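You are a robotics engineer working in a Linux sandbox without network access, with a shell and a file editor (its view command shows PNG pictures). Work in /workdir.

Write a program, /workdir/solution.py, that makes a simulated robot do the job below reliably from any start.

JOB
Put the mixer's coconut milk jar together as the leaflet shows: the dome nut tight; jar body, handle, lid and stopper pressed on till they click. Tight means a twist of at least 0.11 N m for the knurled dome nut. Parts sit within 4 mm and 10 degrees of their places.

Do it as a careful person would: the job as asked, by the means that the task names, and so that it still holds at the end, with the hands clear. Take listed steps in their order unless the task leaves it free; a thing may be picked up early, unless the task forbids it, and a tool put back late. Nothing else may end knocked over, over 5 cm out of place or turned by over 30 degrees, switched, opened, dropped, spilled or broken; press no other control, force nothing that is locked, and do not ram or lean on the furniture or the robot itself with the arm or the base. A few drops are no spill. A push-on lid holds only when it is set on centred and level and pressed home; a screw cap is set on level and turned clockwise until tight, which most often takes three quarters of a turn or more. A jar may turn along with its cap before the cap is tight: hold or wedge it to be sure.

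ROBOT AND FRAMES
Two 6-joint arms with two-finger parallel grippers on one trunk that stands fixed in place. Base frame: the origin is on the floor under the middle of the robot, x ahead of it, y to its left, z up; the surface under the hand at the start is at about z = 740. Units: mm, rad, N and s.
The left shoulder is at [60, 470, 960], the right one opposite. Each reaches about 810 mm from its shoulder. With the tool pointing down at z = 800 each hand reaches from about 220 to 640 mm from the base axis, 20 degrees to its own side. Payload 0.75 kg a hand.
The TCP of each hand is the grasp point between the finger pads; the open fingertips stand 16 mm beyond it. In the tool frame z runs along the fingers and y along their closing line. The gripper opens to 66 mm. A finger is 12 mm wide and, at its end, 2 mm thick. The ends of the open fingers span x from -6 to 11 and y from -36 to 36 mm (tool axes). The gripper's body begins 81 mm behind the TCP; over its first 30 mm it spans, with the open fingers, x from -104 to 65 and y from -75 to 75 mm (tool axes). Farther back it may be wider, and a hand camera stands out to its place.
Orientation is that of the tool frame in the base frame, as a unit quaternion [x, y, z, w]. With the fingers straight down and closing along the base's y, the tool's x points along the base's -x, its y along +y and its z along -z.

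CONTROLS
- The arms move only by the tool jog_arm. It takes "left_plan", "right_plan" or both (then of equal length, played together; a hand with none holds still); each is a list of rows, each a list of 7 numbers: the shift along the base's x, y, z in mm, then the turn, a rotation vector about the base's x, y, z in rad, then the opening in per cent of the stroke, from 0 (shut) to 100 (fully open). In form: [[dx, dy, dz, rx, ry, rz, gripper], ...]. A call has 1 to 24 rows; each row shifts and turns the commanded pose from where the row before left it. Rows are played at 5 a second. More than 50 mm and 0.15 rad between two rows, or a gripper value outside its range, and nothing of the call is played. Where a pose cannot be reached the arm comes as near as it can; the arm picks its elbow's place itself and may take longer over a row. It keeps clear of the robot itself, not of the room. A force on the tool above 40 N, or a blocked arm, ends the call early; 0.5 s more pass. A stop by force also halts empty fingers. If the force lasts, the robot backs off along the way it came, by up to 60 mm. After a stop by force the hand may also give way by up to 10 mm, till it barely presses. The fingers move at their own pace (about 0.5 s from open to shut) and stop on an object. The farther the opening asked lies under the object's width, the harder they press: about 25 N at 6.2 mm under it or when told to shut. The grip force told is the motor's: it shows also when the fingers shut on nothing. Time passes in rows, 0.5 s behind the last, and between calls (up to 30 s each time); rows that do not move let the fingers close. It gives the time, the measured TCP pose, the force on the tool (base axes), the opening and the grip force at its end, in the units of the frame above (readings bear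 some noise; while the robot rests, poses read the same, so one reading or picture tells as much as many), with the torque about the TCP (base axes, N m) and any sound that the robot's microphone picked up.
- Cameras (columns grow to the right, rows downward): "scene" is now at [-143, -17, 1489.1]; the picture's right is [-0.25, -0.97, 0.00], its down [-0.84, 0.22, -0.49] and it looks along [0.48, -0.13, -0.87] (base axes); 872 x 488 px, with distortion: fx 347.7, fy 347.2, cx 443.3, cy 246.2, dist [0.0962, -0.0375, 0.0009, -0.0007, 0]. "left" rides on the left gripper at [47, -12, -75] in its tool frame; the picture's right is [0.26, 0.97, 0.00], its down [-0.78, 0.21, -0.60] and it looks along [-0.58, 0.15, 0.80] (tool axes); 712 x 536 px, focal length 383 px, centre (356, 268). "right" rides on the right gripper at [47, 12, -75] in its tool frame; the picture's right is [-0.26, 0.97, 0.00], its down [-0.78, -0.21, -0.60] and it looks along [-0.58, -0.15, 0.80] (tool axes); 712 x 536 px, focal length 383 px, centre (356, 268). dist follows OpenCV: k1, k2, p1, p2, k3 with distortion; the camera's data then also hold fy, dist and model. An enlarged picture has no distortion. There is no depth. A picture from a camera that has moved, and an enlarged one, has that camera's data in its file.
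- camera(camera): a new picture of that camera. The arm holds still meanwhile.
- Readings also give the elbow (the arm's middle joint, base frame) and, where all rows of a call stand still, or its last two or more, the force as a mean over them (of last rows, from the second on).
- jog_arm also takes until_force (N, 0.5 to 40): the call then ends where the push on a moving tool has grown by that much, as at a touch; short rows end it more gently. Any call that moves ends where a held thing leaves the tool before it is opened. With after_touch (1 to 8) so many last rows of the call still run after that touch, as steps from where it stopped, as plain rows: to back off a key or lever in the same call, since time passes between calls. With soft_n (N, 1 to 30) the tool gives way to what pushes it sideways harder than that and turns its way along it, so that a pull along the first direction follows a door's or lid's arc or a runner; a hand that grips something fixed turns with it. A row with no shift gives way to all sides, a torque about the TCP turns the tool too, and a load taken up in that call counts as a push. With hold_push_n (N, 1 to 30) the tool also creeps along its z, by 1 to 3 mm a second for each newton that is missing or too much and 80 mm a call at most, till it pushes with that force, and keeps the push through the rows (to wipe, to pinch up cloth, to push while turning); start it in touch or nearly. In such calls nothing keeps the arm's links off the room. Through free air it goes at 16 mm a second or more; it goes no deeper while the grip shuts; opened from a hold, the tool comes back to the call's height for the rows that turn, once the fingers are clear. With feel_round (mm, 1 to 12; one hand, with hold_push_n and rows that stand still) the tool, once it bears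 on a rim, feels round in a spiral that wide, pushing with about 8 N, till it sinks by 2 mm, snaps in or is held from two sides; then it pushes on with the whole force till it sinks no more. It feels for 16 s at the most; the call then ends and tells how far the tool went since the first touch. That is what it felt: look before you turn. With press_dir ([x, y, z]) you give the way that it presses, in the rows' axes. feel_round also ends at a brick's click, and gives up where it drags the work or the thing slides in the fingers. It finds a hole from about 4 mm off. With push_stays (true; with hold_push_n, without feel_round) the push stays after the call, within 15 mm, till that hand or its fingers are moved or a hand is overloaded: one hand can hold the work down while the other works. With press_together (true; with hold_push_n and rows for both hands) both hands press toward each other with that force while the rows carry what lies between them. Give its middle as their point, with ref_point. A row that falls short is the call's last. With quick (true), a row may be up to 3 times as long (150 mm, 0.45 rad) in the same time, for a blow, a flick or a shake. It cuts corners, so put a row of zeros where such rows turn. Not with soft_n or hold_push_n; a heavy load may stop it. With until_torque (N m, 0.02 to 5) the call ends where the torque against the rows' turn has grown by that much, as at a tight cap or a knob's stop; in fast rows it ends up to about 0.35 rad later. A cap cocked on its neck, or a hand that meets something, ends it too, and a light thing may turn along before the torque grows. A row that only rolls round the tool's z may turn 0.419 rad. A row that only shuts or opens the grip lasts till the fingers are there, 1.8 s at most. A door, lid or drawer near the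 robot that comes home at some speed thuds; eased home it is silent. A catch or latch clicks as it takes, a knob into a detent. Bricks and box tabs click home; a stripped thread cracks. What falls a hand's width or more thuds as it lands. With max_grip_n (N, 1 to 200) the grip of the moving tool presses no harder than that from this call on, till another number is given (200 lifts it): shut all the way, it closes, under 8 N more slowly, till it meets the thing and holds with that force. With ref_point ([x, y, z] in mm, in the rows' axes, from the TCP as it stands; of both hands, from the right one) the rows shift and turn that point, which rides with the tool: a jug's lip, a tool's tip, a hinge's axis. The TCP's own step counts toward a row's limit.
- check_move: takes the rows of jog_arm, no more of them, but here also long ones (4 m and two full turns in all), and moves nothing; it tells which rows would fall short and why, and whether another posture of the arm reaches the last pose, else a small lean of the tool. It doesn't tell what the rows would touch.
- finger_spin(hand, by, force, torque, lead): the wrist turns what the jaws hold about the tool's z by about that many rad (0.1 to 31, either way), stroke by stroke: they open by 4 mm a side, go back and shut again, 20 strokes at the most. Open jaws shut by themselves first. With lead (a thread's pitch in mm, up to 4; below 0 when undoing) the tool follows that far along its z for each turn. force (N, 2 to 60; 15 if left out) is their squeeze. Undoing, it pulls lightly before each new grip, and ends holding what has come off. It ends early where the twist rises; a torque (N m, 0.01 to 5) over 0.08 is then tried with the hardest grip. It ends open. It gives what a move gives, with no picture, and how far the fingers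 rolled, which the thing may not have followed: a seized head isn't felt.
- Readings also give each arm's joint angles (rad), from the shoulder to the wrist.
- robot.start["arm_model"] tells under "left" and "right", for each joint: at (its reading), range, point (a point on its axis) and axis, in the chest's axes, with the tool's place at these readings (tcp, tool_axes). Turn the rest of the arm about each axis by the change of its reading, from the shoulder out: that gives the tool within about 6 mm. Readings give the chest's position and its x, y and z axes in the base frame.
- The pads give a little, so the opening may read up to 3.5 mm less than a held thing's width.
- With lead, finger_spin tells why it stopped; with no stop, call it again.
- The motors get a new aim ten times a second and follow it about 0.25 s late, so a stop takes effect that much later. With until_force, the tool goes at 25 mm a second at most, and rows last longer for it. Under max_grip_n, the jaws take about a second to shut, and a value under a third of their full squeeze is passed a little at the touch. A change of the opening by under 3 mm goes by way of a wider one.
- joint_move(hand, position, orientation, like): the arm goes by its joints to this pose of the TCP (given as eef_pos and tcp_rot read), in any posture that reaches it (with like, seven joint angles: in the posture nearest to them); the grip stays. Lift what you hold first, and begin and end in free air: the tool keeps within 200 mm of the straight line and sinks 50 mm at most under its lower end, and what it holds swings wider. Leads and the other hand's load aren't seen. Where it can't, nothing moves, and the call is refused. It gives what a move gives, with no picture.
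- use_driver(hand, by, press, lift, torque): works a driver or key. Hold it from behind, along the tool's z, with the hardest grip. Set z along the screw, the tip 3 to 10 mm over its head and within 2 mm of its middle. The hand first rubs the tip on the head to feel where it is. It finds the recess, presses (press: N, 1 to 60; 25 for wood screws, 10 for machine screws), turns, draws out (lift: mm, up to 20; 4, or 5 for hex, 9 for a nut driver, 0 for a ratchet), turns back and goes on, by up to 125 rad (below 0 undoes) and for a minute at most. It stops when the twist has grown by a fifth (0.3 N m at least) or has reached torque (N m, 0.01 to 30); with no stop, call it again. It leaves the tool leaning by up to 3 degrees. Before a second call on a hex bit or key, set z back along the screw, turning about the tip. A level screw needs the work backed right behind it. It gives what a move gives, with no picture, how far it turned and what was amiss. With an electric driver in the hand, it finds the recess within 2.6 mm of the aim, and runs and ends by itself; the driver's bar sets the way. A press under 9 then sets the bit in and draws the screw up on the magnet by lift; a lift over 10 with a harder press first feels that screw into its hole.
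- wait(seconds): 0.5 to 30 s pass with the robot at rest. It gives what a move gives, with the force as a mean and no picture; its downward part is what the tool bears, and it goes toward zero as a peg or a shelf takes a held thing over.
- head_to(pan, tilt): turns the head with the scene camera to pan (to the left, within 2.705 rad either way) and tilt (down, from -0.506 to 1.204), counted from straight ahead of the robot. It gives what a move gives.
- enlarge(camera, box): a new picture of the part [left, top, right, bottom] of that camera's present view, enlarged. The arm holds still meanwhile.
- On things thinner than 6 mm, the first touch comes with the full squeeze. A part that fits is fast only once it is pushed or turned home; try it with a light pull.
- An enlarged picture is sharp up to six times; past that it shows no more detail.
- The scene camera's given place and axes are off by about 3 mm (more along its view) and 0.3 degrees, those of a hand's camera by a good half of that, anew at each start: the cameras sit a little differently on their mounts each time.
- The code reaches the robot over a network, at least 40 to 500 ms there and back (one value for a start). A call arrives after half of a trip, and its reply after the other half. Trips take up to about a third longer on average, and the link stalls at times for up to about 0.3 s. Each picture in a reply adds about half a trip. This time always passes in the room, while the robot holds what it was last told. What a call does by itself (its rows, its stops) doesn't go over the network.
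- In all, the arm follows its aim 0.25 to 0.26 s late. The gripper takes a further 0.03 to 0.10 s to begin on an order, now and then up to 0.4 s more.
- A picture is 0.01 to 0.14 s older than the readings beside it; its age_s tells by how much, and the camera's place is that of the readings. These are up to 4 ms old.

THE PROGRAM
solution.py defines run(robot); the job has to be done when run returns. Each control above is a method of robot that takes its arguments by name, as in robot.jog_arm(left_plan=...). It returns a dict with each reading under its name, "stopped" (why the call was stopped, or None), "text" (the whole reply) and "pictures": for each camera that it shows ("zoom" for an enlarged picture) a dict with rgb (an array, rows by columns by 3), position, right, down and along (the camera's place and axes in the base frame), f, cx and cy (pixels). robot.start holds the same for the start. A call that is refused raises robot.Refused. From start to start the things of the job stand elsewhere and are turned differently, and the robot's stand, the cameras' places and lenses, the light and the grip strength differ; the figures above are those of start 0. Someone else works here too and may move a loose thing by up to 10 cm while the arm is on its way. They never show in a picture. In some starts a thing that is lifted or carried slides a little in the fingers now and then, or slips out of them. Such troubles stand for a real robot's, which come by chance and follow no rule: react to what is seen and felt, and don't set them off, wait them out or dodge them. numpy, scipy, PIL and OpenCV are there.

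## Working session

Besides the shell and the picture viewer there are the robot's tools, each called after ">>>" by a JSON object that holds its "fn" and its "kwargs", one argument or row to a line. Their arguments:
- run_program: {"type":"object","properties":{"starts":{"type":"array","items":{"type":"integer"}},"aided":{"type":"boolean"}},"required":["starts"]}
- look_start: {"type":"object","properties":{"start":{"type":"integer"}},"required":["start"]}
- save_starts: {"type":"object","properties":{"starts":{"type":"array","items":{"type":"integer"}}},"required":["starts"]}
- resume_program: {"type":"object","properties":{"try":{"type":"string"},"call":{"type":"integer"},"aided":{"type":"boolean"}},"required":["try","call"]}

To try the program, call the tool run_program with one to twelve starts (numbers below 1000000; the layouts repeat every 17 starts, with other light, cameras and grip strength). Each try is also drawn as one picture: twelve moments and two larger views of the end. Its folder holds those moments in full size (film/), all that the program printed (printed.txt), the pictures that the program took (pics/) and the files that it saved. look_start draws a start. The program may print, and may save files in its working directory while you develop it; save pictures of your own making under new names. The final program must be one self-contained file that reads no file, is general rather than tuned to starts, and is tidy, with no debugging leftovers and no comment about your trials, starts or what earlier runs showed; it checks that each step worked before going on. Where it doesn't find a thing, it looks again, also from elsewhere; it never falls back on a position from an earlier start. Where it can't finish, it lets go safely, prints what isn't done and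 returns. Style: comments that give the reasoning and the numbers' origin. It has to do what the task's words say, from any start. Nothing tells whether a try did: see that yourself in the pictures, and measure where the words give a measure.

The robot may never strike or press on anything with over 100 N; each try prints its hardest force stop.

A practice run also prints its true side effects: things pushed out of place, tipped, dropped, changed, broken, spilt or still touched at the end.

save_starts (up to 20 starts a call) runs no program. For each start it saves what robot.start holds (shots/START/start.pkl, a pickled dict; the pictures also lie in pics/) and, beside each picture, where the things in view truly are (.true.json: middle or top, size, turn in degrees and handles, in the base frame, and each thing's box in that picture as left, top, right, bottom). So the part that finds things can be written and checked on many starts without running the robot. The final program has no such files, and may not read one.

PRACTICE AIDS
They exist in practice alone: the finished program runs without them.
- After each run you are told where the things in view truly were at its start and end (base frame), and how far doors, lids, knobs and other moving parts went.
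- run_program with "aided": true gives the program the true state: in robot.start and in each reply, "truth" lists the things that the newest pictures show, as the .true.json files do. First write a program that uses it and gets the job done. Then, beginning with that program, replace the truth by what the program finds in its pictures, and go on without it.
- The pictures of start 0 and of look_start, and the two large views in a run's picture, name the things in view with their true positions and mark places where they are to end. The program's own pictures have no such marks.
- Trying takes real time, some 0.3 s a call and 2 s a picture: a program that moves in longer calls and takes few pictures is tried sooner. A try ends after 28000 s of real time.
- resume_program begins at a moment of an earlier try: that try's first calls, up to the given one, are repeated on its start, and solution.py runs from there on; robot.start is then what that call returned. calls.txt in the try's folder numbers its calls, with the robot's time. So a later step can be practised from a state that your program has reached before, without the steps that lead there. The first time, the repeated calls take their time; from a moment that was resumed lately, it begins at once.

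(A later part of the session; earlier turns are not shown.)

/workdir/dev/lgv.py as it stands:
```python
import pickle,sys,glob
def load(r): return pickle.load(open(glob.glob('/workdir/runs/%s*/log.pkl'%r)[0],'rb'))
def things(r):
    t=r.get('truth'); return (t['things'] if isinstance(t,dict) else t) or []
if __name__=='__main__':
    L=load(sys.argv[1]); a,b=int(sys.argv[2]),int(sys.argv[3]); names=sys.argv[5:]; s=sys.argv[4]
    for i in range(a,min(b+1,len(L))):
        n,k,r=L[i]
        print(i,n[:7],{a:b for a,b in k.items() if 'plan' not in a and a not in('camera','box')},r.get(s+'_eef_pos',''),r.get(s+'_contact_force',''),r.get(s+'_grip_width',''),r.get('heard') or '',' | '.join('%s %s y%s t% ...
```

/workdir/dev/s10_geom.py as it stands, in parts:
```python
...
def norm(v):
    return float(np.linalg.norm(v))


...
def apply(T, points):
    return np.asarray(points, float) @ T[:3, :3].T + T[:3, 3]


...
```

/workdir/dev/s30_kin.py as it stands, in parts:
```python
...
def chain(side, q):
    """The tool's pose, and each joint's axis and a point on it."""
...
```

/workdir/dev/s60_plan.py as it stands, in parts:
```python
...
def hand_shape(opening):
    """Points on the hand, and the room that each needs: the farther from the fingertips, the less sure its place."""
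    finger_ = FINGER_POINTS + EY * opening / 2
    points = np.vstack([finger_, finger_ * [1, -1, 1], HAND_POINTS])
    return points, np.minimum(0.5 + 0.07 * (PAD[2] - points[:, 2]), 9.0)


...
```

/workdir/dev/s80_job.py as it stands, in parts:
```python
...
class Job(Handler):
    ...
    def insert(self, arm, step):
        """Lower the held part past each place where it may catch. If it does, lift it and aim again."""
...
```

```bash
cd /workdir/dev; cat s40_vision.py; cat sub.py pl.py
```

```text
# ---------------------------------------------------------------------------
# Vision: the models' edges are projected into a picture, matched with the
# colour steps found there, and the poses are solved for by least squares.
# ---------------------------------------------------------------------------
# Pictures are held as (weighted log brightness, log red/green, log blue/green):
# a colour step then looks the same in any light, and shadows count for little.
BRIGHTNESS_WEIGHT = 0.4
# One row for each material: its colour less the table's, and how far that varies.
COLOURS, COLOUR_SPREADS = np.array([
    [[0, 0, 0], [0.45, 0.05, 0.05]], [[0, 0.385, -0.225], [0.45, 0.05, 0.06]],
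    [[-0.4, -0.12, 0.68], [0.6, 0.14, 0.25]], [[-0.5, 1.0, -0.11], [0.6, 0.25, 0.2]],
    [[0.35, 0.16, 0.12], [0.3, 0.06, 0.1]], [[-0.95, 0.22, 0.11], [0.3, 0.1, 0.1]],
    [[-0.6, 0.5, -0.7], [0.5, 0.12, 0.22]], [[-0.65, 0.52, -0.27], [0.35, 0.1, 0.12]],
    [[-0.2, 0.24, 0.0], [0.5, 0.14, 0.16]], [[-1.0, 0.18, 0.12], [0.4, 0.1, 0.1]],
]).swapaxes(0, 1) * [BRIGHTNESS_WEIGHT, 1, 1]


def colour_features(rgb):
    log = np.log(rgb.astype(np.float32) + 10)
    return np.dstack([BRIGHTNESS_WEIGHT * log.mean(axis=2), log[..., 0] - log[..., 1], log[..., 2] - log[..., 1]])


class Thing:
    """Something with a pose: in the base frame, or in the frame of the camera it rides with."""

    def __init__(self, name, solids, at=None, rides_with=None):
        self.name, self.solids, self.pose, self.rides_with = name, solids, at, rides_with

    def world(self):
        if self.pose is None:
            raise Setback("the %s is out of sight" % self.name)
        return self.pose if self.rides_with is None else self.rides_with.world() @ self.pose

    def carriers(self):
        """The thing itself, what it rides with, and so on."""
        return [self] + ([] if self.rides_with is None else self.rides_with.carriers())

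    def ride_with(self, carrier):
        self.pose = self.world() if carrier is None else inv(carrier.world()) @ self.world()
        self.rides_with = carrier


class Picture:
    """A pinhole picture; camera is the Thing whose pose is the viewpoint."""

    def __init__(self, data, camera):
        self.camera, self.rgb = camera, data["rgb"]
        self.f, self.centre = data["f"], np.array([data["cx"], data["cy"]]) - 0.5
        self.size = np.array(self.rgb.shape[1::-1])
        self.features = colour_features(self.rgb)
        self.blurred = {}

    def project(self, in_camera):
        return self.f * in_camera[..., :2] / np.maximum(in_camera[..., 2:], 1) + self.centre

    def pixel_of(self, points):
        return self.project(apply(inv(self.camera.pose), points))

    def point_at(self, pixel, z):
        """Where the ray through a pixel meets the level z."""
        ray = self.camera.pose[:3, :3] @ np.r_[(np.asarray(pixel) - self.centre) / self.f, 1]
        return self.camera.pose[:3, 3] + ray * (z - self.camera.pose[2, 3]) / ray[2]

    def sample(self, pixels, blur):
        if blur not in self.blurred:
            self.blurred[blur] = cv2.GaussianBlur(self.features, (0, 0), blur)
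        grid = pixels.astype(np.float32)
        return cv2.remap(self.blurred[blur], grid[..., 0], grid[..., 1], cv2.INTER_LINEAR,
                         borderMode=cv2.BORDER_REPLICATE)


def camera_pose(data):
    U, _, Vt = np.linalg.svd(np.c_[data["right"], data["down"], data["along"]])
    return pose(data["position"], U @ Vt)


class Edges:
    """The edge points of some things that one picture should show, given all that may hide them."""

    def __init__(self, picture, things, scene, spacing=7.0):
        self.picture, self.things = picture, things
        to_camera = inv(picture.camera.pose)
        solids = [(thing, solid, T) for thing in dict.fromkeys(list(things) + list(scene))
                  for T in [to_camera @ thing.world()] for solid in thing.solids if self._in_view(solid, T)]
        parts = [(np.zeros((0, 3)),) * 4 + (np.zeros(0, int),) * 2]
        for index, (thing, solid, T) in enumerate(solids):
            if thing in things:
                step = spacing * max(norm(apply(T, solid.centre)), 60) / picture.f
                points, tangents, outward = solid.edges(inv(T)[:3, 3], step)
                outward = np.full_like(points, np.nan) if outward is None else outward @ T[:3, :3].T
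                parts.append((points, apply(T, points), tangents @ T[:3, :3].T, outward,
                              np.full(len(points), index), np.full(len(points), things.index(thing))))
        local, X, tangent, outward, index, owner = (np.concatenate(column) for column in zip(*parts))
        pixels = picture.project(X)
        keep = (X[:, 2] > 20) & np.all((pixels > 4) & (pixels < picture.size - 5), axis=1)
        local, X, tangent, outward, index, owner = (a[keep] for a in (local, X, tangent, outward, index, owner))
        across = unit(np.cross(tangent, X))
        visible, materials = self._sides(solids, X, across, outward, index)
        self.local, self.owner, self.materials = local[visible], owner[visible], materials[visible]
        self.normal = unit(picture.project(X + 0.01 * across) - picture.project(X))[visible]
        # Steel mirrors its surroundings, and a crease has one material on both
        # sides: there any step will do. Elsewhere it must be the right step.
        self.crease = self.materials[:, 0] == self.materials[:, 1]
        vivid = np.isin(self.materials, (BLUE, RED, FINGER)).any(axis=1)
        self.any_step = self.crease | ((self.materials == STEEL).any(axis=1) & ~vivid)
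        self.expected = unit(COLOURS[self.materials[:, 1]] - COLOURS[self.materials[:, 0]])
        self.weight = np.where(self.crease, 0.25, np.where(self.any_step, 0.6, 1.0))

    def _in_view(self, solid, T):
        c = apply(T, solid.centre)
        low, high = -self.picture.centre / self.picture.f, (self.picture.size - self.picture.centre) / self.picture.f
        return (np.all(c[:2] - low * c[2] > -solid.radius * np.hypot(1, low))
                and np.all(high * c[2] - c[:2] > -solid.radius * np.hypot(1, high)))

    @staticmethod
    def _sides(solids, X, across, outward, index):
        """Cast a ray just either side of each point: is it in sight, and between which materials?"""
        count, distance = len(X), np.tile(np.linalg.norm(X, axis=1), 2)
        offset = np.vstack([-across, across])
        rays = unit(np.vstack([X, X]) + 0.35 * offset)
        own, convex = np.tile(index, 2), np.tile(~np.isnan(outward[:, 0]), 2)
        inside = convex & (np.sum(offset * np.nan_to_num(np.vstack([outward, outward])), axis=1) <= 0)
        nearest, met = np.where(inside, distance, np.inf), np.where(inside, own, -1)
        for k, (_, solid, T) in enumerate(solids):
            c = apply(T, solid.centre)
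            near = np.flatnonzero((c @ c - (rays @ c) ** 2 < solid.radius ** 2) & ~(convex & (own == k)))
            if len(near):
                t = solid.hit(inv(T)[:3, 3], rays[near] @ T[:3, :3])
                closer = t < nearest[near]
                nearest[near[closer]], met[near[closer]] = t[closer], k
        ahead = (distance - nearest).reshape(2, count)
        mine = (met == own).reshape(2, count)
        visible = (np.all((ahead < 1.5) | (mine & (ahead < 12)), axis=0) & np.any(ahead < 1.5, axis=0)
                   & np.any(mine & (ahead > -12), axis=0))
        material = np.array([solid.material for _, solid, _ in solids] + [GREEN])
        return visible, material[met].reshape(2, count).T

    def in_camera(self):
        X = np.zeros_like(self.local)
        to_camera = inv(self.picture.camera.pose)
        for k, thing in enumerate(self.things):
            X[self.owner == k] = apply(to_camera @ thing.world(), self.local[self.owner == k])
        return X

    def strength(self, pixels, blur):
        """How well the colour step at pixels (one row for each edge point) fits that edge."""
        gap = 1.2 * blur * self.normal[:, None]
        step = self.picture.sample(pixels + gap, blur) - self.picture.sample(pixels - gap, blur)
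        size = np.linalg.norm(step, axis=2)
        agreeing = np.maximum(np.einsum("nmk,nk->nm", step, self.expected), 0)
        return np.where(self.any_step[:, None], 0.7 * size, agreeing)

    def search(self, reach, blur):
        """For each point the best step within reach pixels along its normal: its pixel and a weight."""
        pixels = self.picture.project(self.in_camera())
        stride = max(0.5, blur / 2)
        offsets = np.arange(-np.ceil(reach / stride) - 1, np.ceil(reach / stride) + 2) * stride
        strength = self.strength(pixels[:, None] + offsets[None, :, None] * self.normal[:, None], blur)
        middle = strength[:, 1:-1]
        peak = (middle >= strength[:, :-2]) & (middle > strength[:, 2:])
        merit = peak * np.sqrt(middle) * np.exp(-0.5 * (offsets[1:-1] / (0.8 * reach)) ** 2)
        rows, best = np.arange(len(pixels)), merit.argmax(axis=1) + 1
        a, b, c = (strength[rows, best + k] for k in (-1, 0, 1))
        offset = offsets[best] + stride * np.clip(0.5 * (a - c) / np.minimum(a - 2 * b + c, -1e-9), -1, 1)
        # Steps under 0.03 are grain; from 0.12 on they are plain edges.
        found = np.clip((b - 0.03) / 0.09, 0, 1) * (merit.max(axis=1) > 0)
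        return pixels + offset[:, None] * self.normal, found


def fit(pictures, things, scene, priors, reaches=(12, 7, 4, 2.5)):
    """Adjust the poses named in priors till the things' edges match the pictures.

    priors maps a Thing (a camera, too) to (its expected pose, the covariance of
    a step from there). reaches are the search widths in pixels, round by round.
    Returns the share of each thing's edge points that found their edge and
    their number, and the covariance left in each adjusted pose.
    """
    free = list(priors)
    slot = {thing: slice(6 * k, 6 * k + 6) for k, thing in enumerate(free)}
    stiffness = {thing: np.linalg.inv(priors[thing][1]) for thing in free}
    H = np.eye(6 * len(free))
    for number, reach in enumerate(reaches):
        if number == 0 or reaches[number - 1] > 5:
            edge_sets = [e for e in (Edges(p, things, scene) for p in pictures) if len(e.local)]
        matches = [e.search(reach, float(np.clip(np.round(reach / 5), 1, 4))) for e in edge_sets]
        for scale in (reach / 2, reach / 3, reach / 4):
            H, g = np.zeros_like(H), np.zeros(len(H))
            for thing in free:
                H[slot[thing], slot[thing]] = stiffness[thing]
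                g[slot[thing]] = stiffness[thing] @ step_between(thing.pose, priors[thing][0])
            for edges, (target, found) in zip(edge_sets, matches):
                J, miss = _edge_equations(edges, target, slot, len(H))
                # Neighbouring points err alike, so each counts as if 3 px uncertain.
                weight = edges.weight * found / (1 + (miss / scale) ** 2) ** 2 / max(3.0, reach / 2) ** 2
                H += J.T @ (J * weight[:, None])
                g += J.T @ (weight * miss)
            step = np.linalg.solve(H, g)
            for thing in free:
                thing.pose = moved(thing.pose, step[slot[thing]])
    covariance = np.linalg.inv(H)
    return agreement(edge_sets, things), {thing: covariance[slot[thing], slot[thing]] for thing in free}


def _edge_equations(edges, target, slot, size):
    """Each point's miss along its normal, and how the free poses' steps would move it."""
    picture, camera = edges.picture, edges.picture.camera
    X = edges.in_camera()
    miss = np.sum((target - picture.project(X)) * edges.normal, axis=1)
    slope = picture.f / X[:, 2:] * np.c_[edges.normal, -np.sum(edges.normal * X[:, :2], axis=1) / X[:, 2]]
    slope, X = slope @ camera.pose[:3, :3].T, apply(camera.pose, X)
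    J = np.zeros((len(X), size))

    def add(rows, thing, sign):
        if thing in slot:
            axes = np.eye(3) if thing.rides_with is None else thing.rides_with.world()[:3, :3]
            turning = np.cross(X[rows] - thing.world()[:3, 3], slope[rows])
            J[rows, slot[thing]] += sign * np.c_[slope[rows] @ axes, turning @ axes]

    for k, thing in enumerate(edges.things):
        rows = edges.owner == k
        for carrier in thing.carriers():
            add(rows, carrier, 1)
        add(rows, camera, -1)
    return J, miss


def agreement(edge_sets, things):
    """For each thing: the weighted share of its edge points that lie on a fitting edge, and their count."""
    good, total = np.zeros(len(things)), np.zeros(len(things))
    for edges in (e for e in edge_sets if len(e.local)):
        target, found = edges.search(3.0, 1.0)
        X = edges.in_camera()
        miss = np.linalg.norm(target - edges.picture.project(X), axis=1)
        good += np.bincount(edges.owner, edges.weight * found * (miss < 2.5), len(things))
        total += np.bincount(edges.owner, edges.weight, len(things))
    return {thing: (good[k] / max(total[k], 1e-9), total[k]) for k, thing in enumerate(things)}


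def overall(shares):
    """One share for several things; very few edge points prove little."""
    good, count = np.sum([(share * count, count) for share, count in shares.values()], axis=0)
    return good / (count + 3)


def best_shift(picture, things, scene, reach):
    """The shift in the picture, up to reach pixels, that lays the things' edges best on it, and its merit."""
    edges = Edges(picture, things, scene, spacing=10.0)
    if len(edges.local) < 8:
        return np.zeros(2), 0.0
    pixels, shift = picture.project(edges.in_camera()), np.zeros(2)
    stride = max(reach / 14, 2.0)
    for count, stride in ((int(reach / stride), stride), (3, stride / 3)):
        line = np.arange(-count, count + 1) * stride
        shifts = shift + np.stack(np.meshgrid(line, line), axis=-1).reshape(-1, 2)
        strength = edges.strength(pixels[:, None] + shifts, float(np.clip(np.round(stride * 0.7), 1, 6)))
        merit = edges.weight @ (strength / (strength + 0.12)) / edges.weight.sum()
        shift = shifts[merit.argmax()]
    return shift, float(merit.max())


def sub(f,a,b):
    s=open(f).read(); assert s.count(a)==1,(f,a,s.count(a)); open(f,'w').write(s.replace(a,b))
exec(open('/workdir/dev/rp.py').read())
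class FakeJob(Job):
    def __init__(H,s):
        H.scene=Scene(); H.scene.edge,P=pickle.load(open('/workdir/dev/scn%d.pkl'%s,'rb'))
        for n,T in P.items(): H.scene[n].pose=T
        H.arms=[Arm(None,n) for n in SIDE]
        for a in H.arms: a.q=inverse(a.side,pose([340,-490*a.side-30,1060],TOOL_DOWN)); a.width=66; a.update()
        H.foot,H.site,H.done,H.brought=H.scene['foot'],np.zeros(3),[],{}
    def inspect(H,p): pass
    def fetch(H,part,goals,goal_costs=0.0,fitting=True,seen=False):
        for k in range(7):
            m,c=Planner(H.scene,H.arms,part).plan(goals(),goal_costs,fitting)
            m=m[1] if m[0].in_air else m[0]; part.pose=m.goal
            if m.final: return m
        raise Setback('loop')
    def set_down(H,m): pass
def flip(p,up,sc):
    c=p.centre(); R=turn_between(up,EZ); p.pose=pose(c-R@p.middle,R); p.pose[2,3]+=sc.ground(c[None])[0]-p.cloud()[:,2].min()
if __name__=='__main__':
  for s in map(int,sys.argv[1:]):
    H=FakeJob(s); lg('#### start',s,'edge',H.scene.edge,'foot',where(H.foot))
    if s==24: flip(H.scene['nut'],-EZ,H.scene)
    if s==19: flip(H.scene['nut'],EX,H.scene)
    if s==30: flip(H.scene['sleeve'],EZ,H.scene)
    try: H.site_foot()
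    except Setback as e: lg('FAIL foot',e)
    for st in STEPS:
        p=H.scene[st.name]
        try:
            n=LOGF.tell(); costs=H.body_turn_costs() if st is BODY else 0.0
            if st is BODY: LOGF.seek(n); LOGF.truncate(); lg(' body costs',costs)
            H.fetch(p,lambda:H.goals(st),costs)
        except Setback as e: lg('FAIL',st.name,e,where(p))
        H.brought[st]=inv(H.foot.world())@H.seat(st); H.attach(st)
        if st.touch:
            try: a,q=upright_over(H.scene,H.arms,apply(p.world(),st.touch[0])+EZ*25,st.touch[1]); lg('   over',st.name,a.name,round(angle_between(forward(a.side,q)[:3,2],-EZ)/DEG),q)
            except Setback as e: lg('FAIL over',st.name)
  LOGF.flush(); open('/workdir/dev/pl%s.txt'%sys.argv[1],'w').write(open(LOGF.name).read())
```

```bash
cd /workdir; grep -n -A45 "===== stopper" runs/045_start28/log.txt | cut -c1-260 | head -90; python3 dev/lgv.py 045_start28 405 432 right foot stopper | cut -c1-260
```

```text
133:===== stopper #359 t527
134-[cp stop call 359]
135-  L83 #361 r 2.3mm 0.4d | stoppe 0.73/58 1.9mm 0.3d  
136- INSPECT L84 #364 2s stopper [ 610. -251.  756.] y15 t118 -> [ 610. -251.  756.] y7 t119 ['0.69 t119', '0.69 t118', '0.37 t61', '0.36 t45']  TRUE topper [608, -242, 755] y-46.0 t119
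137- PLAN stopper 5.2s cost 27.8 (r 879 11>9 [360.  -7.][ 0.9  0.  -0.5]) (r 883 31>38 [ 294. -191.][0.8 0.  0.6]) (r 645 32>20 [ 467. -151.])
138-  L85 #367 r 0.2mm 0.1d | stoppe 0.70/300 1.6mm 19.6d  
139-  L86 #369 r 0.7mm 0.1d | stoppe 0.75/84 2.1mm 1.4d  
140-  L87 #373 r 0.3mm 0.1d | stoppe 0.70/103 0.9mm 0.6d  
141-  L88 #378 r 0.6mm 0.2d | stoppe 0.43/267 1.5mm 0.3d  
142- TOOK w36.4 q [0.3  0.83 1.22 0.36 0.81 0.15] inhand [ 0.3 -0.1  1.6 -0.   0.4 -0.6] [ 611. -249.  782.] y-31 t118  TRUE topper [610, -240, 784] y-47.0 t119
143-  L89 #382 r 1.1mm 0.2d | stoppe 0.49/313 0.4mm 0.1d  
144-  L90 #389 r 0.8mm 0.1d | stoppe 0.57/56 2.2mm 0.9d  
145- INSPECT L91 #392 2s stopper [349.   3. 756.] y153 t119 -> [349.   3. 756.] y146 t119 ['0.61 t119', '0.37 t176', '0.32 t6', '0.24 t114']  TRUE topper [345, 6, 756] y127.0 t119
146- PLAN stopper 4.8s cost 21.0 (r 882 19>48 [ 281. -169.][0.8 0.  0.6]) (r 645 32>20 [ 467. -151.])
147-  L92 #395 r 0.3mm 0.1d | stoppe 0.61/397 1.4mm 2.9d  
148-  L93 #397 r 0.4mm 0.1d | stoppe 0.43/105 0.6mm 0.5d  
149-  L94 #400 r 0.5mm 0.1d | stoppe 0.47/114 1.3mm 0.2d  
150-  L95 #408 r 0.0mm 0.0d | stoppe 0.37/369 0.4mm 1.1d  
151- TOOK w36.0 q [ 1.16  0.89  1.08 -0.32  1.16 -1.34] inhand [-1.1  0.1  2.6  0.6 -0.7  0.7] [350.   5. 783.] y155 t119  TRUE topper [346, 8, 784] y128.0 t118
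152-  L96 #412 r 3.4mm 0.5d | stoppe 0.33/357 0.3mm 0.7d  
153-SETBACK #414 the right arm was stopped: out of reach @ ['fit_part', 'put_on', 'fetch', 'set_down', 'line', 'follow', 'play']
154-RECOVER #414
155-SURVEY L97 #421 foot [ 468. -150.  779.] y-104 t0; bush [ 323. -307.  763.] y-82 t0; four-a [ 346. -436.  763.] y-80 t0; spacer [ 387. -296.  763.] y-79 t0; two-ar [ 425. -422.  763.] y-80 t0; nut [ 367. -106.  750.] y-0 t0; gasket [ 576. -368.  756.] y22 
156:===== stopper #421 t612
157- PLAN stopper 6.6s cost 20.3 (r 882 3>48 [ 279. -169.][0.8 0.  0.6]) (r 645 32>20 [ 468. -150.])
158-SETBACK #423 the right arm was stopped: out of reach @ ['fit_part', 'put_on', 'fetch', 'travel', 'follow', 'play']
159-RECOVER #423
160-SURVEY L98 #430 foot [ 492. -161.  779.] y-99 t0; bush [ 323. -307.  763.] y-82 t0; four-a [ 346. -436.  763.] y-80 t0; spacer [ 387. -296.  763.] y-79 t0; two-ar [ 425. -422.  763.] y-80 t0; nut [ 367. -106.  750.] y-0 t0; gasket [ 576. -368.  756.] y25 t
161:===== stopper #430 t633
162- PLAN stopper 4.8s cost 20.3 (r 882 3>48 [ 294. -184.][0.8 0.  0.6]) (r 645 32>20 [ 492. -161.])
163-  L99 #433 r 2.7mm 0.4d | stoppe 0.40/365 0.3mm 0.8d  
164-  L100 #440 r 1.2mm 0.4d | stoppe 0.61/66 2.7mm 1.2d  
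165- INSPECT L101 #443 3s stopper [ 302. -197.  758.] y120 t52 -> [ 302. -197.  759.] y121 t53 ['0.54 t53', '0.31 t127', '0.29 t121', '0.26 t49']  TRUE topper [300, -194, 759] y140.0 t54
166- PLAN stopper 4.3s cost 9.9 (r 645 33>20 [ 493. -160.])
167-  L102 #446 r 1.1mm 0.2d | stoppe 0.55/319 1.6mm 0.8d  
168-  L103 #448 r 0.9mm 0.2d | stoppe 0.60/85 0.5mm 0.3d  
169-  L104 #450 r 0.5mm 0.1d | stoppe 0.54/112 0.9mm 0.6d  
170-  L105 #456 r 0.3mm 0.0d | stoppe 0.41/303 1.3mm 0.7d  
171- TOOK w18.2 q [0.5  0.4  2.14 0.9  0.78 0.84] inhand [-0.9 -0.1  1.9 -0.   0.2 -0.2] [ 303. -197.  783.] y120 t53  TRUE topper [300, -194, 783] y139.0 t54
172- INSERT q [ 0.63  0.38  1.43  0.06  0.94 -0.05]
173-[cp in_stop call 457]
174-  L106 #459 r 2.9mm 0.5d | lid 0.82/252 0.2mm 0.1d | stoppe 0.34/183 0.5mm 0.2d off [ 2.   6.1 23. ] rot [ 0.4  0.6 -0. ]  TRUE ar lid [487, -155, 890] y66.0 t0 | topper [489, -149, 934] y-132.0 t1
175-  L107 #462 r 0.1mm 0.0d | lid 0.73/236 0.0mm 0.5d | stoppe 0.36/183 0.2mm 0.5d off [ 0.6  1.4 18.6] rot [-0.4 -0.   0. ]  TRUE ar lid [487, -155, 890] y66.0 t0 | topper [487, -154, 930] y-132.0 t0
176-  L108 #468 r 0.1mm 0.1d | lid 0.73/233 0.0mm 0.2d | stoppe 0.37/182 0.1mm 0.2d off [ 0.6  0.6 18.5] rot [-0.5  0.1  0. ]  TRUE ar lid [487, -155, 890] y66.0 t0 | topper [487, -155, 930] y-132.0 t0
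177-  L109 #471 r 0.1mm 0.0d | lid 0.74/233 0.0mm 0.1d | stoppe 0.38/184 0.1mm 0.2d off [-0.1  0.1 18. ] rot [-0.7  0.3  0. ]  TRUE ar lid [487, -155, 890] y66.0 t0 | topper [486, -155, 929] y-132.0 t1
178-  L110 #474 r 0.1mm 0.1d | lid 0.73/139 0.1mm 0.6d | stoppe 0.44/204 0.3mm 0.5d off [-0.2 -0.1  1.5] rot [ 0.2 -0.4 -0. ]  TRUE ar lid [487, -155, 890] y66.0 t0 | topper [486, -156, 913] y-132.0 t0
179-  L111 #481 r 0.9mm 0.2d | lid 0.82/294 0.3mm 0.1d | stoppe 0.42/250 1.9mm 1.4d off [0.6 0.3 1.6] rot [ 0.2 -0.7 -0. ]  TRUE ar lid [487, -155, 890] y66.0 t0 | topper [487, -155, 913] y-132.0 t0
180- MISFIT 1.7
181-  L112 #485 r 1.9mm 0.3d | lid 0.85/241 0.1mm 0.3d | stoppe 0.41/268 0.4mm 0.1d off [0.4 0.3 1.7] rot [-0.1 -0.1 -0. ]  TRUE ar lid [487, -155, 890] y66.0 t0 | topper [487, -155, 913] y-132.0 t0
182-  L113 #487 r 0.4mm 0.1d | lid 0.93/75 0.1mm 0.1d | stoppe 0.54/49 0.0mm 0.0d off [0.4 0.3 1.6] rot [-0.1 -0.2 -0. ]  TRUE ar lid [487, -155, 890] y66.0 t0 | topper [487, -155, 913] y-132.0 t0
183-  #490 heard: snap []
184-  press 4 [ 4.9  3.3 10.5] [ 492.6 -161.1  943.5] w 0.1  TRUE ar lid [487, -155, 890] y66.0 t0 | topper [487, -155, 911] y-132.0 t0
185-  press 1 [-3.4 -2.   4.4] [ 492.4 -161.3  943.6] w 0.1  TRUE ar lid [487, -156, 890] y66.0 t0 | topper [487, -156, 911] y-132.0 t0
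186-  L114 #496 r 0.5mm 0.1d | lid 0.86/244 0.1mm 0.2d | stoppe 0.42/275 0.7mm 1.2d off [0.3 0.2 0.3] rot [ 0.4 -1.2 -0. ]  TRUE ar lid [487, -155, 890] y66.0 t0 | topper [487, -155, 911] y-132.0 t0
187- MISFIT 0.7
188- DONE  TRUE ar lid [487, -155, 890] y66.0 t0 | topper [487, -155, 911] y-132.0 t0
189-END [1, 1, 1, 1] 497 730.0
405 jog_arm {} [335.9, 11.4, 767.9] [0.0, 0.2, 0.0] 36.0   foot [463.0, -145.0, 779.0] y166.0 t0 | opper [345.0, 6.0, 756.0] y127.0 t118
406 jog_arm {} [336.4, 12.6, 795.2] [0.7, 0.2, -4.1] 36.0   foot [463.0, -145.0, 779.0] y166.0 t0 | opper [346.0, 7.0, 783.0] y128.0 t118
407 camera {}      foot [463.0, -145.0, 779.0] y166.0 t0 | opper [346.0, 7.0, 783.0] y128.0 t118
408 enlarge {}      foot [463.0, -145.0, 779.0] y166.0 t0 | opper [346.0, 8.0, 784.0] y128.0 t118
409 jog_arm {} [281.4, -130.8, 800.9] [2.8, 6.6, -4.2] 36.0   foot [463.0, -145.0, 779.0] y166.0 t0 | opper [298.0, -141.0, 798.0] y131.0 t68
410 jog_arm {} [270.4, -168.3, 789.1] [-1.3, -5.5, 2.1] 36.0   foot [463.0, -145.0, 779.0] y166.0 t0 | opper [287.0, -179.0, 789.0] y140.0 t51
411 camera {}      foot [463.0, -145.0, 779.0] y166.0 t0 | opper [287.0, -179.0, 789.0] y140.0 t51
412 enlarge {}      foot [463.0, -145.0, 779.0] y166.0 t0 | opper [287.0, -179.0, 789.0] y140.0 t51
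413 jog_arm {} [270.6, -167.2, 787.0] [-0.4, -3.3, 3.3] 36.0   foot [463.0, -145.0, 779.0] y166.0 t0 | opper [287.0, -178.0, 787.0] y141.0 t52
414 joint_m {'hand': 'right', 'position': [272.4092728536439, -163.5642665055055, 793.9521030173076], 'like': [1.2462849410676007, 0.7095059453073882, 0.0, 1.6742694782797054, -0.555, 1.365, 2.536], 'orientation': [0.44794697251040133, 0.8140229902788704, -0.1
415 jog_arm {} [338.0, -517.8, 1059.4] [5.0, -0.5, 1.5] 36.0   foot [463.0, -145.0, 779.0] y166.0 t0 | opper [338.0, -519.0, 1046.0] y-44.0 t101
416 enlarge {}      foot [463.0, -145.0, 779.0] y166.0 t0 | opper [338.0, -518.0, 1046.0] y-44.0 t101
417 enlarge {}      foot [463.0, -145.0, 779.0] y166.0 t0 | opper [338.0, -518.0, 1046.0] y-44.0 t101
418 enlarge {}      foot [463.0, -145.0, 779.0] y166.0 t0 | opper [338.0, -518.0, 1046.0] y-44.0 t101
419 enlarge {}      foot [463.0, -145.0, 779.0] y166.0 t0 | opper [338.0, -518.0, 1046.0] y-44.0 t101
420 enlarge {}      foot [463.0, -145.0, 779.0] y166.0 t0 | opper [338.0, -518.0, 1046.0] y-44.0 t101
421 enlarge {}      foot [463.0, -145.0, 779.0] y166.0 t0 | opper [338.0, -518.0, 1046.0] y-44.0 t101
422 jog_arm {} [267.0, -169.6, 791.0] [0.1, 0.4, 2.2] 36.0   foot [463.0, -145.0, 779.0] y166.0 t0 | opper [283.0, -181.0, 791.0] y139.0 t51
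423 joint_m {'hand': 'right', 'position': [268.7511477299404, -166.05404560272677, 797.8582732212326], 'like': [1.251720444969229, 0.7027383008934658, 0.0, 1.6777986581403133, -0.548, 1.386, 2.546], 'orientation': [0.4524195482156325, 0.8089788574203637, -0.19
424 jog_arm {} [339.9, -519.3, 1060.0] [5.8, -0.6, 2.5] 36.0   foot [487.0, -155.0, 779.0] y172.0 t0 | opper [340.0, -520.0, 1046.0] y-43.0 t102
425 enlarge {}      foot [487.0, -155.0, 779.0] y172.0 t0 | opper [340.0, -520.0, 1046.0] y-43.0 t102
426 enlarge {}      foot [487.0, -155.0, 779.0] y172.0 t0 | opper [340.0, -520.0, 1046.0] y-43.0 t102
427 enlarge {}      foot [487.0, -155.0, 779.0] y172.0 t0 | opper [340.0, -520.0, 1046.0] y-43.0 t102
428 enlarge {}      foot [487.0, -155.0, 779.0] y172.0 t0 | opper [340.0, -520.0, 1046.0] y-43.0 t102
429 enlarge {}      foot [487.0, -155.0, 779.0] y172.0 t0 | opper [340.0, -520.0, 1046.0] y-43.0 t102
430 enlarge {}      foot [487.0, -155.0, 779.0] y172.0 t0 | opper [340.0, -520.0, 1046.0] y-43.0 t102
431 jog_arm {} [284.5, -184.5, 786.6] [-1.2, -5.1, 2.8] 36.0   foot [487.0, -155.0, 779.0] y172.0 t0 | opper [301.0, -195.0, 786.0] y140.0 t51
432 camera {}      foot [487.0, -155.0, 779.0] y172.0 t0 | opper [301.0, -195.0, 786.0] y140.0 t51
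```

```bash
cd /workdir; python3 - <<'E'
import sys; sys.path.insert(0,'dev')
from lgv import *
L=load('045_start28')
for i in (409,410,413,414,422,423,424):
    n,k,r=L[i]; print(i,n,len(k.get('right_plan',[])),r['stopped']); print('   ',[l for l in r['text'].split('\n') if not any(l.startswith(p) for p in ('left_','right_tcp','right_grip','chest','head','right_wrist','truth'))][:12])
E
```

```text
409 jog_arm 24 None
    ['clock: 600.3', 'right_eef_pos: [281.4, -130.8, 800.9]', 'right_contact_force: [2.8, 6.6, -4.2]', 'right_joint angles: [1.229, 0.705, 0.0, 1.555, -0.504, 1.365, 1.719]', 'right_elbow: [139.2, -245.4, 1149.1]', "right joints allow a turn about the tool's z of: [1.222, -2.443]"]
410 jog_arm 8 None
    ['clock: 602.5', 'right_eef_pos: [270.4, -168.3, 789.1]', 'right_contact_force: [-1.3, -5.5, 2.1]', 'right_joint angles: [1.246, 0.705, 0.0, 1.677, -0.555, 1.372, 2.532]', 'right_elbow: [136.6, -242.7, 1148.6]', "right joints allow a turn about the tool's z of: [0.0, -1.745]"]
413 jog_arm 6 None
    ['clock: 606.5', 'right_eef_pos: [270.6, -167.2, 787.0]', 'right_contact_force: [-0.4, -3.3, 3.3]', 'right_joint angles: [1.246, 0.709, 0.0, 1.674, -0.555, 1.365, 2.536]', 'right_elbow: [137.6, -241.9, 1150.4]', "right hand out of reach, approached as far as the arm can: row 2 (row 2: the arm would meet the robot's body; short by 5.0 mm and 0.0 rad)", "right joints allow a turn about the tool's z of: [0.0, -1.92]"]
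414 joint_move 0 None
    ['clock: 607.4', 'right_eef_pos: [270.5, -167.2, 787.0]', 'right_contact_force: [0.5, 0.0, -0.3]', 'right_joint angles: [1.246, 0.71, 0.0, 1.674, -0.555, 1.365, 2.536]', 'right_elbow: [137.6, -241.9, 1150.4]']
422 jog_arm 18 None
    ['clock: 628.5', 'right_eef_pos: [267.0, -169.6, 791.0]', 'right_contact_force: [0.1, 0.4, 2.2]', 'right_joint angles: [1.251, 0.703, 0.0, 1.677, -0.548, 1.386, 2.546]', 'right_elbow: [135.2, -245.5, 1148.0]', "right hand out of reach, approached as far as the arm can: row 18 (row 18: the arm would meet the robot's body; short by 6.0 mm and 0.0 rad)", "right joints allow a turn about the tool's z of: [0.0, -1.745]"]
423 joint_move 0 None
    ['clock: 629.3', 'right_eef_pos: [267.1, -169.7, 790.8]', 'right_contact_force: [0.5, 0.8, 0.2]', 'right_joint angles: [1.251, 0.703, 0.0, 1.677, -0.548, 1.384, 2.548]', 'right_elbow: [135.2, -245.5, 1148.0]']
424 jog_arm 14 None
    ['clock: 632.9', 'right_eef_pos: [339.9, -519.3, 1060.0]', 'right_contact_force: [5.8, -0.6, 2.5]', 'right_joint angles: [-0.173, -0.248, 0.0, 1.836, -0.003, 1.553, -0.173]', 'right_elbow: [46.5, -468.4, 1263.5]', "right joints allow a turn about the tool's z of: [3.142, -2.793]"]
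```

```bash
cd /workdir; OMP_NUM_THREADS=1 python3 - <<'E'
exec(open('/workdir/dev/rp.py').read())
q=np.array([1.246, 0.709, 1.674, -0.555, 1.365, 2.536])
T,ax,pts=chain(1,q); print(T, pts)
P=apply(T,hand_shape(36)[0])
for z in (800,830,850,862,880,900,920,950): 
    m=P[:,2]<z; print(z, P[m][P[m][:,0].argmin()])
E
grep -n "DECK" dev/s*.py; grep -l "robot's body" -r runs/*/calls.txt runs/*/printed.txt 2>/dev/null | head; ls runs | tail -8
```

```text
[[  -0.4     0.85    0.34  270.75]
 [   0.6     0.53   -0.6  -167.08]
 [  -0.69   -0.04   -0.72  787.21]
 [   0.      0.      0.      1.  ]] [[  60.   -470.    960.  ]
 [  60.   -470.    960.  ]
 [ 136.75 -242.05 1148.93]
 [ 202.61  -46.47  931.19]
 [ 202.61  -46.47  931.19]
 [ 202.61  -46.47  931.19]]
800 [197.96 -98.34 795.1 ]
830 [189.09 -82.65 813.83]
850 [ 162.71 -130.56  849.81]
862 [ 162.71 -130.56  849.81]
880 [ 162.71 -130.56  849.81]
900 [ 162.71 -130.56  849.81]
920 [153.1  -35.97 917.04]
950 [147.93 -26.81 927.97]
dev/s45_scene.py:55:DECK_X, DECK_Z = 168.0, 862.0
dev/s45_scene.py:77:        level = np.where(points[..., 0] < DECK_X, DECK_Z, TABLE_Z)
042_start31
043_start17
044_start17
045_start18
045_start22
045_start23
045_start25
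045_start28
```

```bash
cd /workdir; python3 dev/lgv.py 045_start28 421 425 right foot handle | cut -c1-260; grep -c . runs/045_start28/log.txt; grep -n "SETBACK\|not where" runs/045_start28/log.txt | cut -c1-200; ls runs/045_start28 | grep -v look | grep -v cp_; python3 - <<'E'
import sys; sys.path.insert(0,'/workdir/dev')
from lgv import *
import numpy as np
L=load('045_start28')
for i in (415,424):
    p=np.array(L[i][1]['right_plan']); print(np.round(np.array(L[i-1][2]['right_eef_pos'])+np.cumsum(p[:,:3],0)))
prev={}
for i,(n,k,r) in enumerate(L):
    for t in things(r):
        if 'foot' in t['name']:
            c=np.array(t['centre'])
            if 'f' in prev and np.linalg.norm(c-prev['f'])>4: print(i,n,prev['f'],c)
            prev['f']=c
E
```

```text
421 enlarge {}      foot [463.0, -145.0, 779.0] y166.0 t0 | andle [377.0, -122.0, 835.0] y165.0 t0
422 jog_arm {} [267.0, -169.6, 791.0] [0.1, 0.4, 2.2] 36.0   foot [463.0, -145.0, 779.0] y166.0 t0 | andle [377.0, -122.0, 835.0] y165.0 t0
423 joint_m {'hand': 'right', 'position': [268.7511477299404, -166.05404560272677, 797.8582732212326], 'like': [1.251720444969229, 0.7027383008934658, 0.0, 1.6777986581403133, -0.548, 1.386, 2.546], 'orientation': [0.4524195482156325, 0.8089788574203637, -0.19
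424 jog_arm {} [339.9, -519.3, 1060.0] [5.8, -0.6, 2.5] 36.0   foot [487.0, -155.0, 779.0] y172.0 t0 | andle [398.0, -142.0, 835.0] y171.0 t0
425 enlarge {}      foot [487.0, -155.0, 779.0] y172.0 t0 | andle [398.0, -142.0, 835.0] y171.0 t0
189
7:SETBACK #22 the foot is not where it was @ ['site_foot', 'fetch', 'take', 'expect']
153:SETBACK #414 the right arm was stopped: out of reach @ ['fit_part', 'put_on', 'fetch', 'set_down', 'line', 'follow', 'play']
158:SETBACK #423 the right arm was stopped: out of reach @ ['fit_part', 'put_on', 'fetch', 'travel', 'follow', 'play']
calls.txt
film
film.png
log.pkl
log.txt
pics
printed.txt
solution.py
[[ 272. -162.  811.]
 [ 272. -163.  849.]
 [ 271. -165.  868.]
 [ 282. -182.  873.]
 [ 303. -205.  888.]
 [ 322. -229.  903.]
 [ 338. -256.  917.]
 [ 351. -283.  932.]
 [ 361. -310.  946.]
 [ 368. -338.  960.]
 [ 372. -366.  974.]
 [ 373. -394.  988.]
 [ 372. -420. 1001.]
 [ 367. -446. 1015.]
 [ 361. -470. 1028.]
 [ 352. -493. 1040.]
 [ 341. -514. 1053.]
 [ 335. -524. 1059.]]
[[ 281. -182.  805.]
 [ 306. -204.  828.]
 [ 328. -229.  850.]
 [ 346. -256.  872.]
 [ 361. -285.  894.]
 [ 372. -315.  915.]
 [ 379. -346.  936.]
 [ 383. -378.  957.]
 [ 382. -408.  977.]
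 [ 377. -437.  996.]
 [ 369. -465. 1015.]
 [ 358. -491. 1033.]
 [ 344. -513. 1050.]
 [ 336. -524. 1059.]]
21 jog_arm [468. -75. 779.] [532. -90. 779.]
22 camera [532. -90. 779.] [546. -92. 779.]
23 jog_arm [546. -92. 779.] [566. -97. 779.]
44 jog_arm [566. -98. 779.] [565. -98. 802.]
47 jog_arm [565. -98. 802.] [ 464. -146.  806.]
50 jog_arm [ 464. -146.  805.] [ 464. -144.  779.]
424 jog_arm [ 463. -145.  779.] [ 487. -155.  779.]
```

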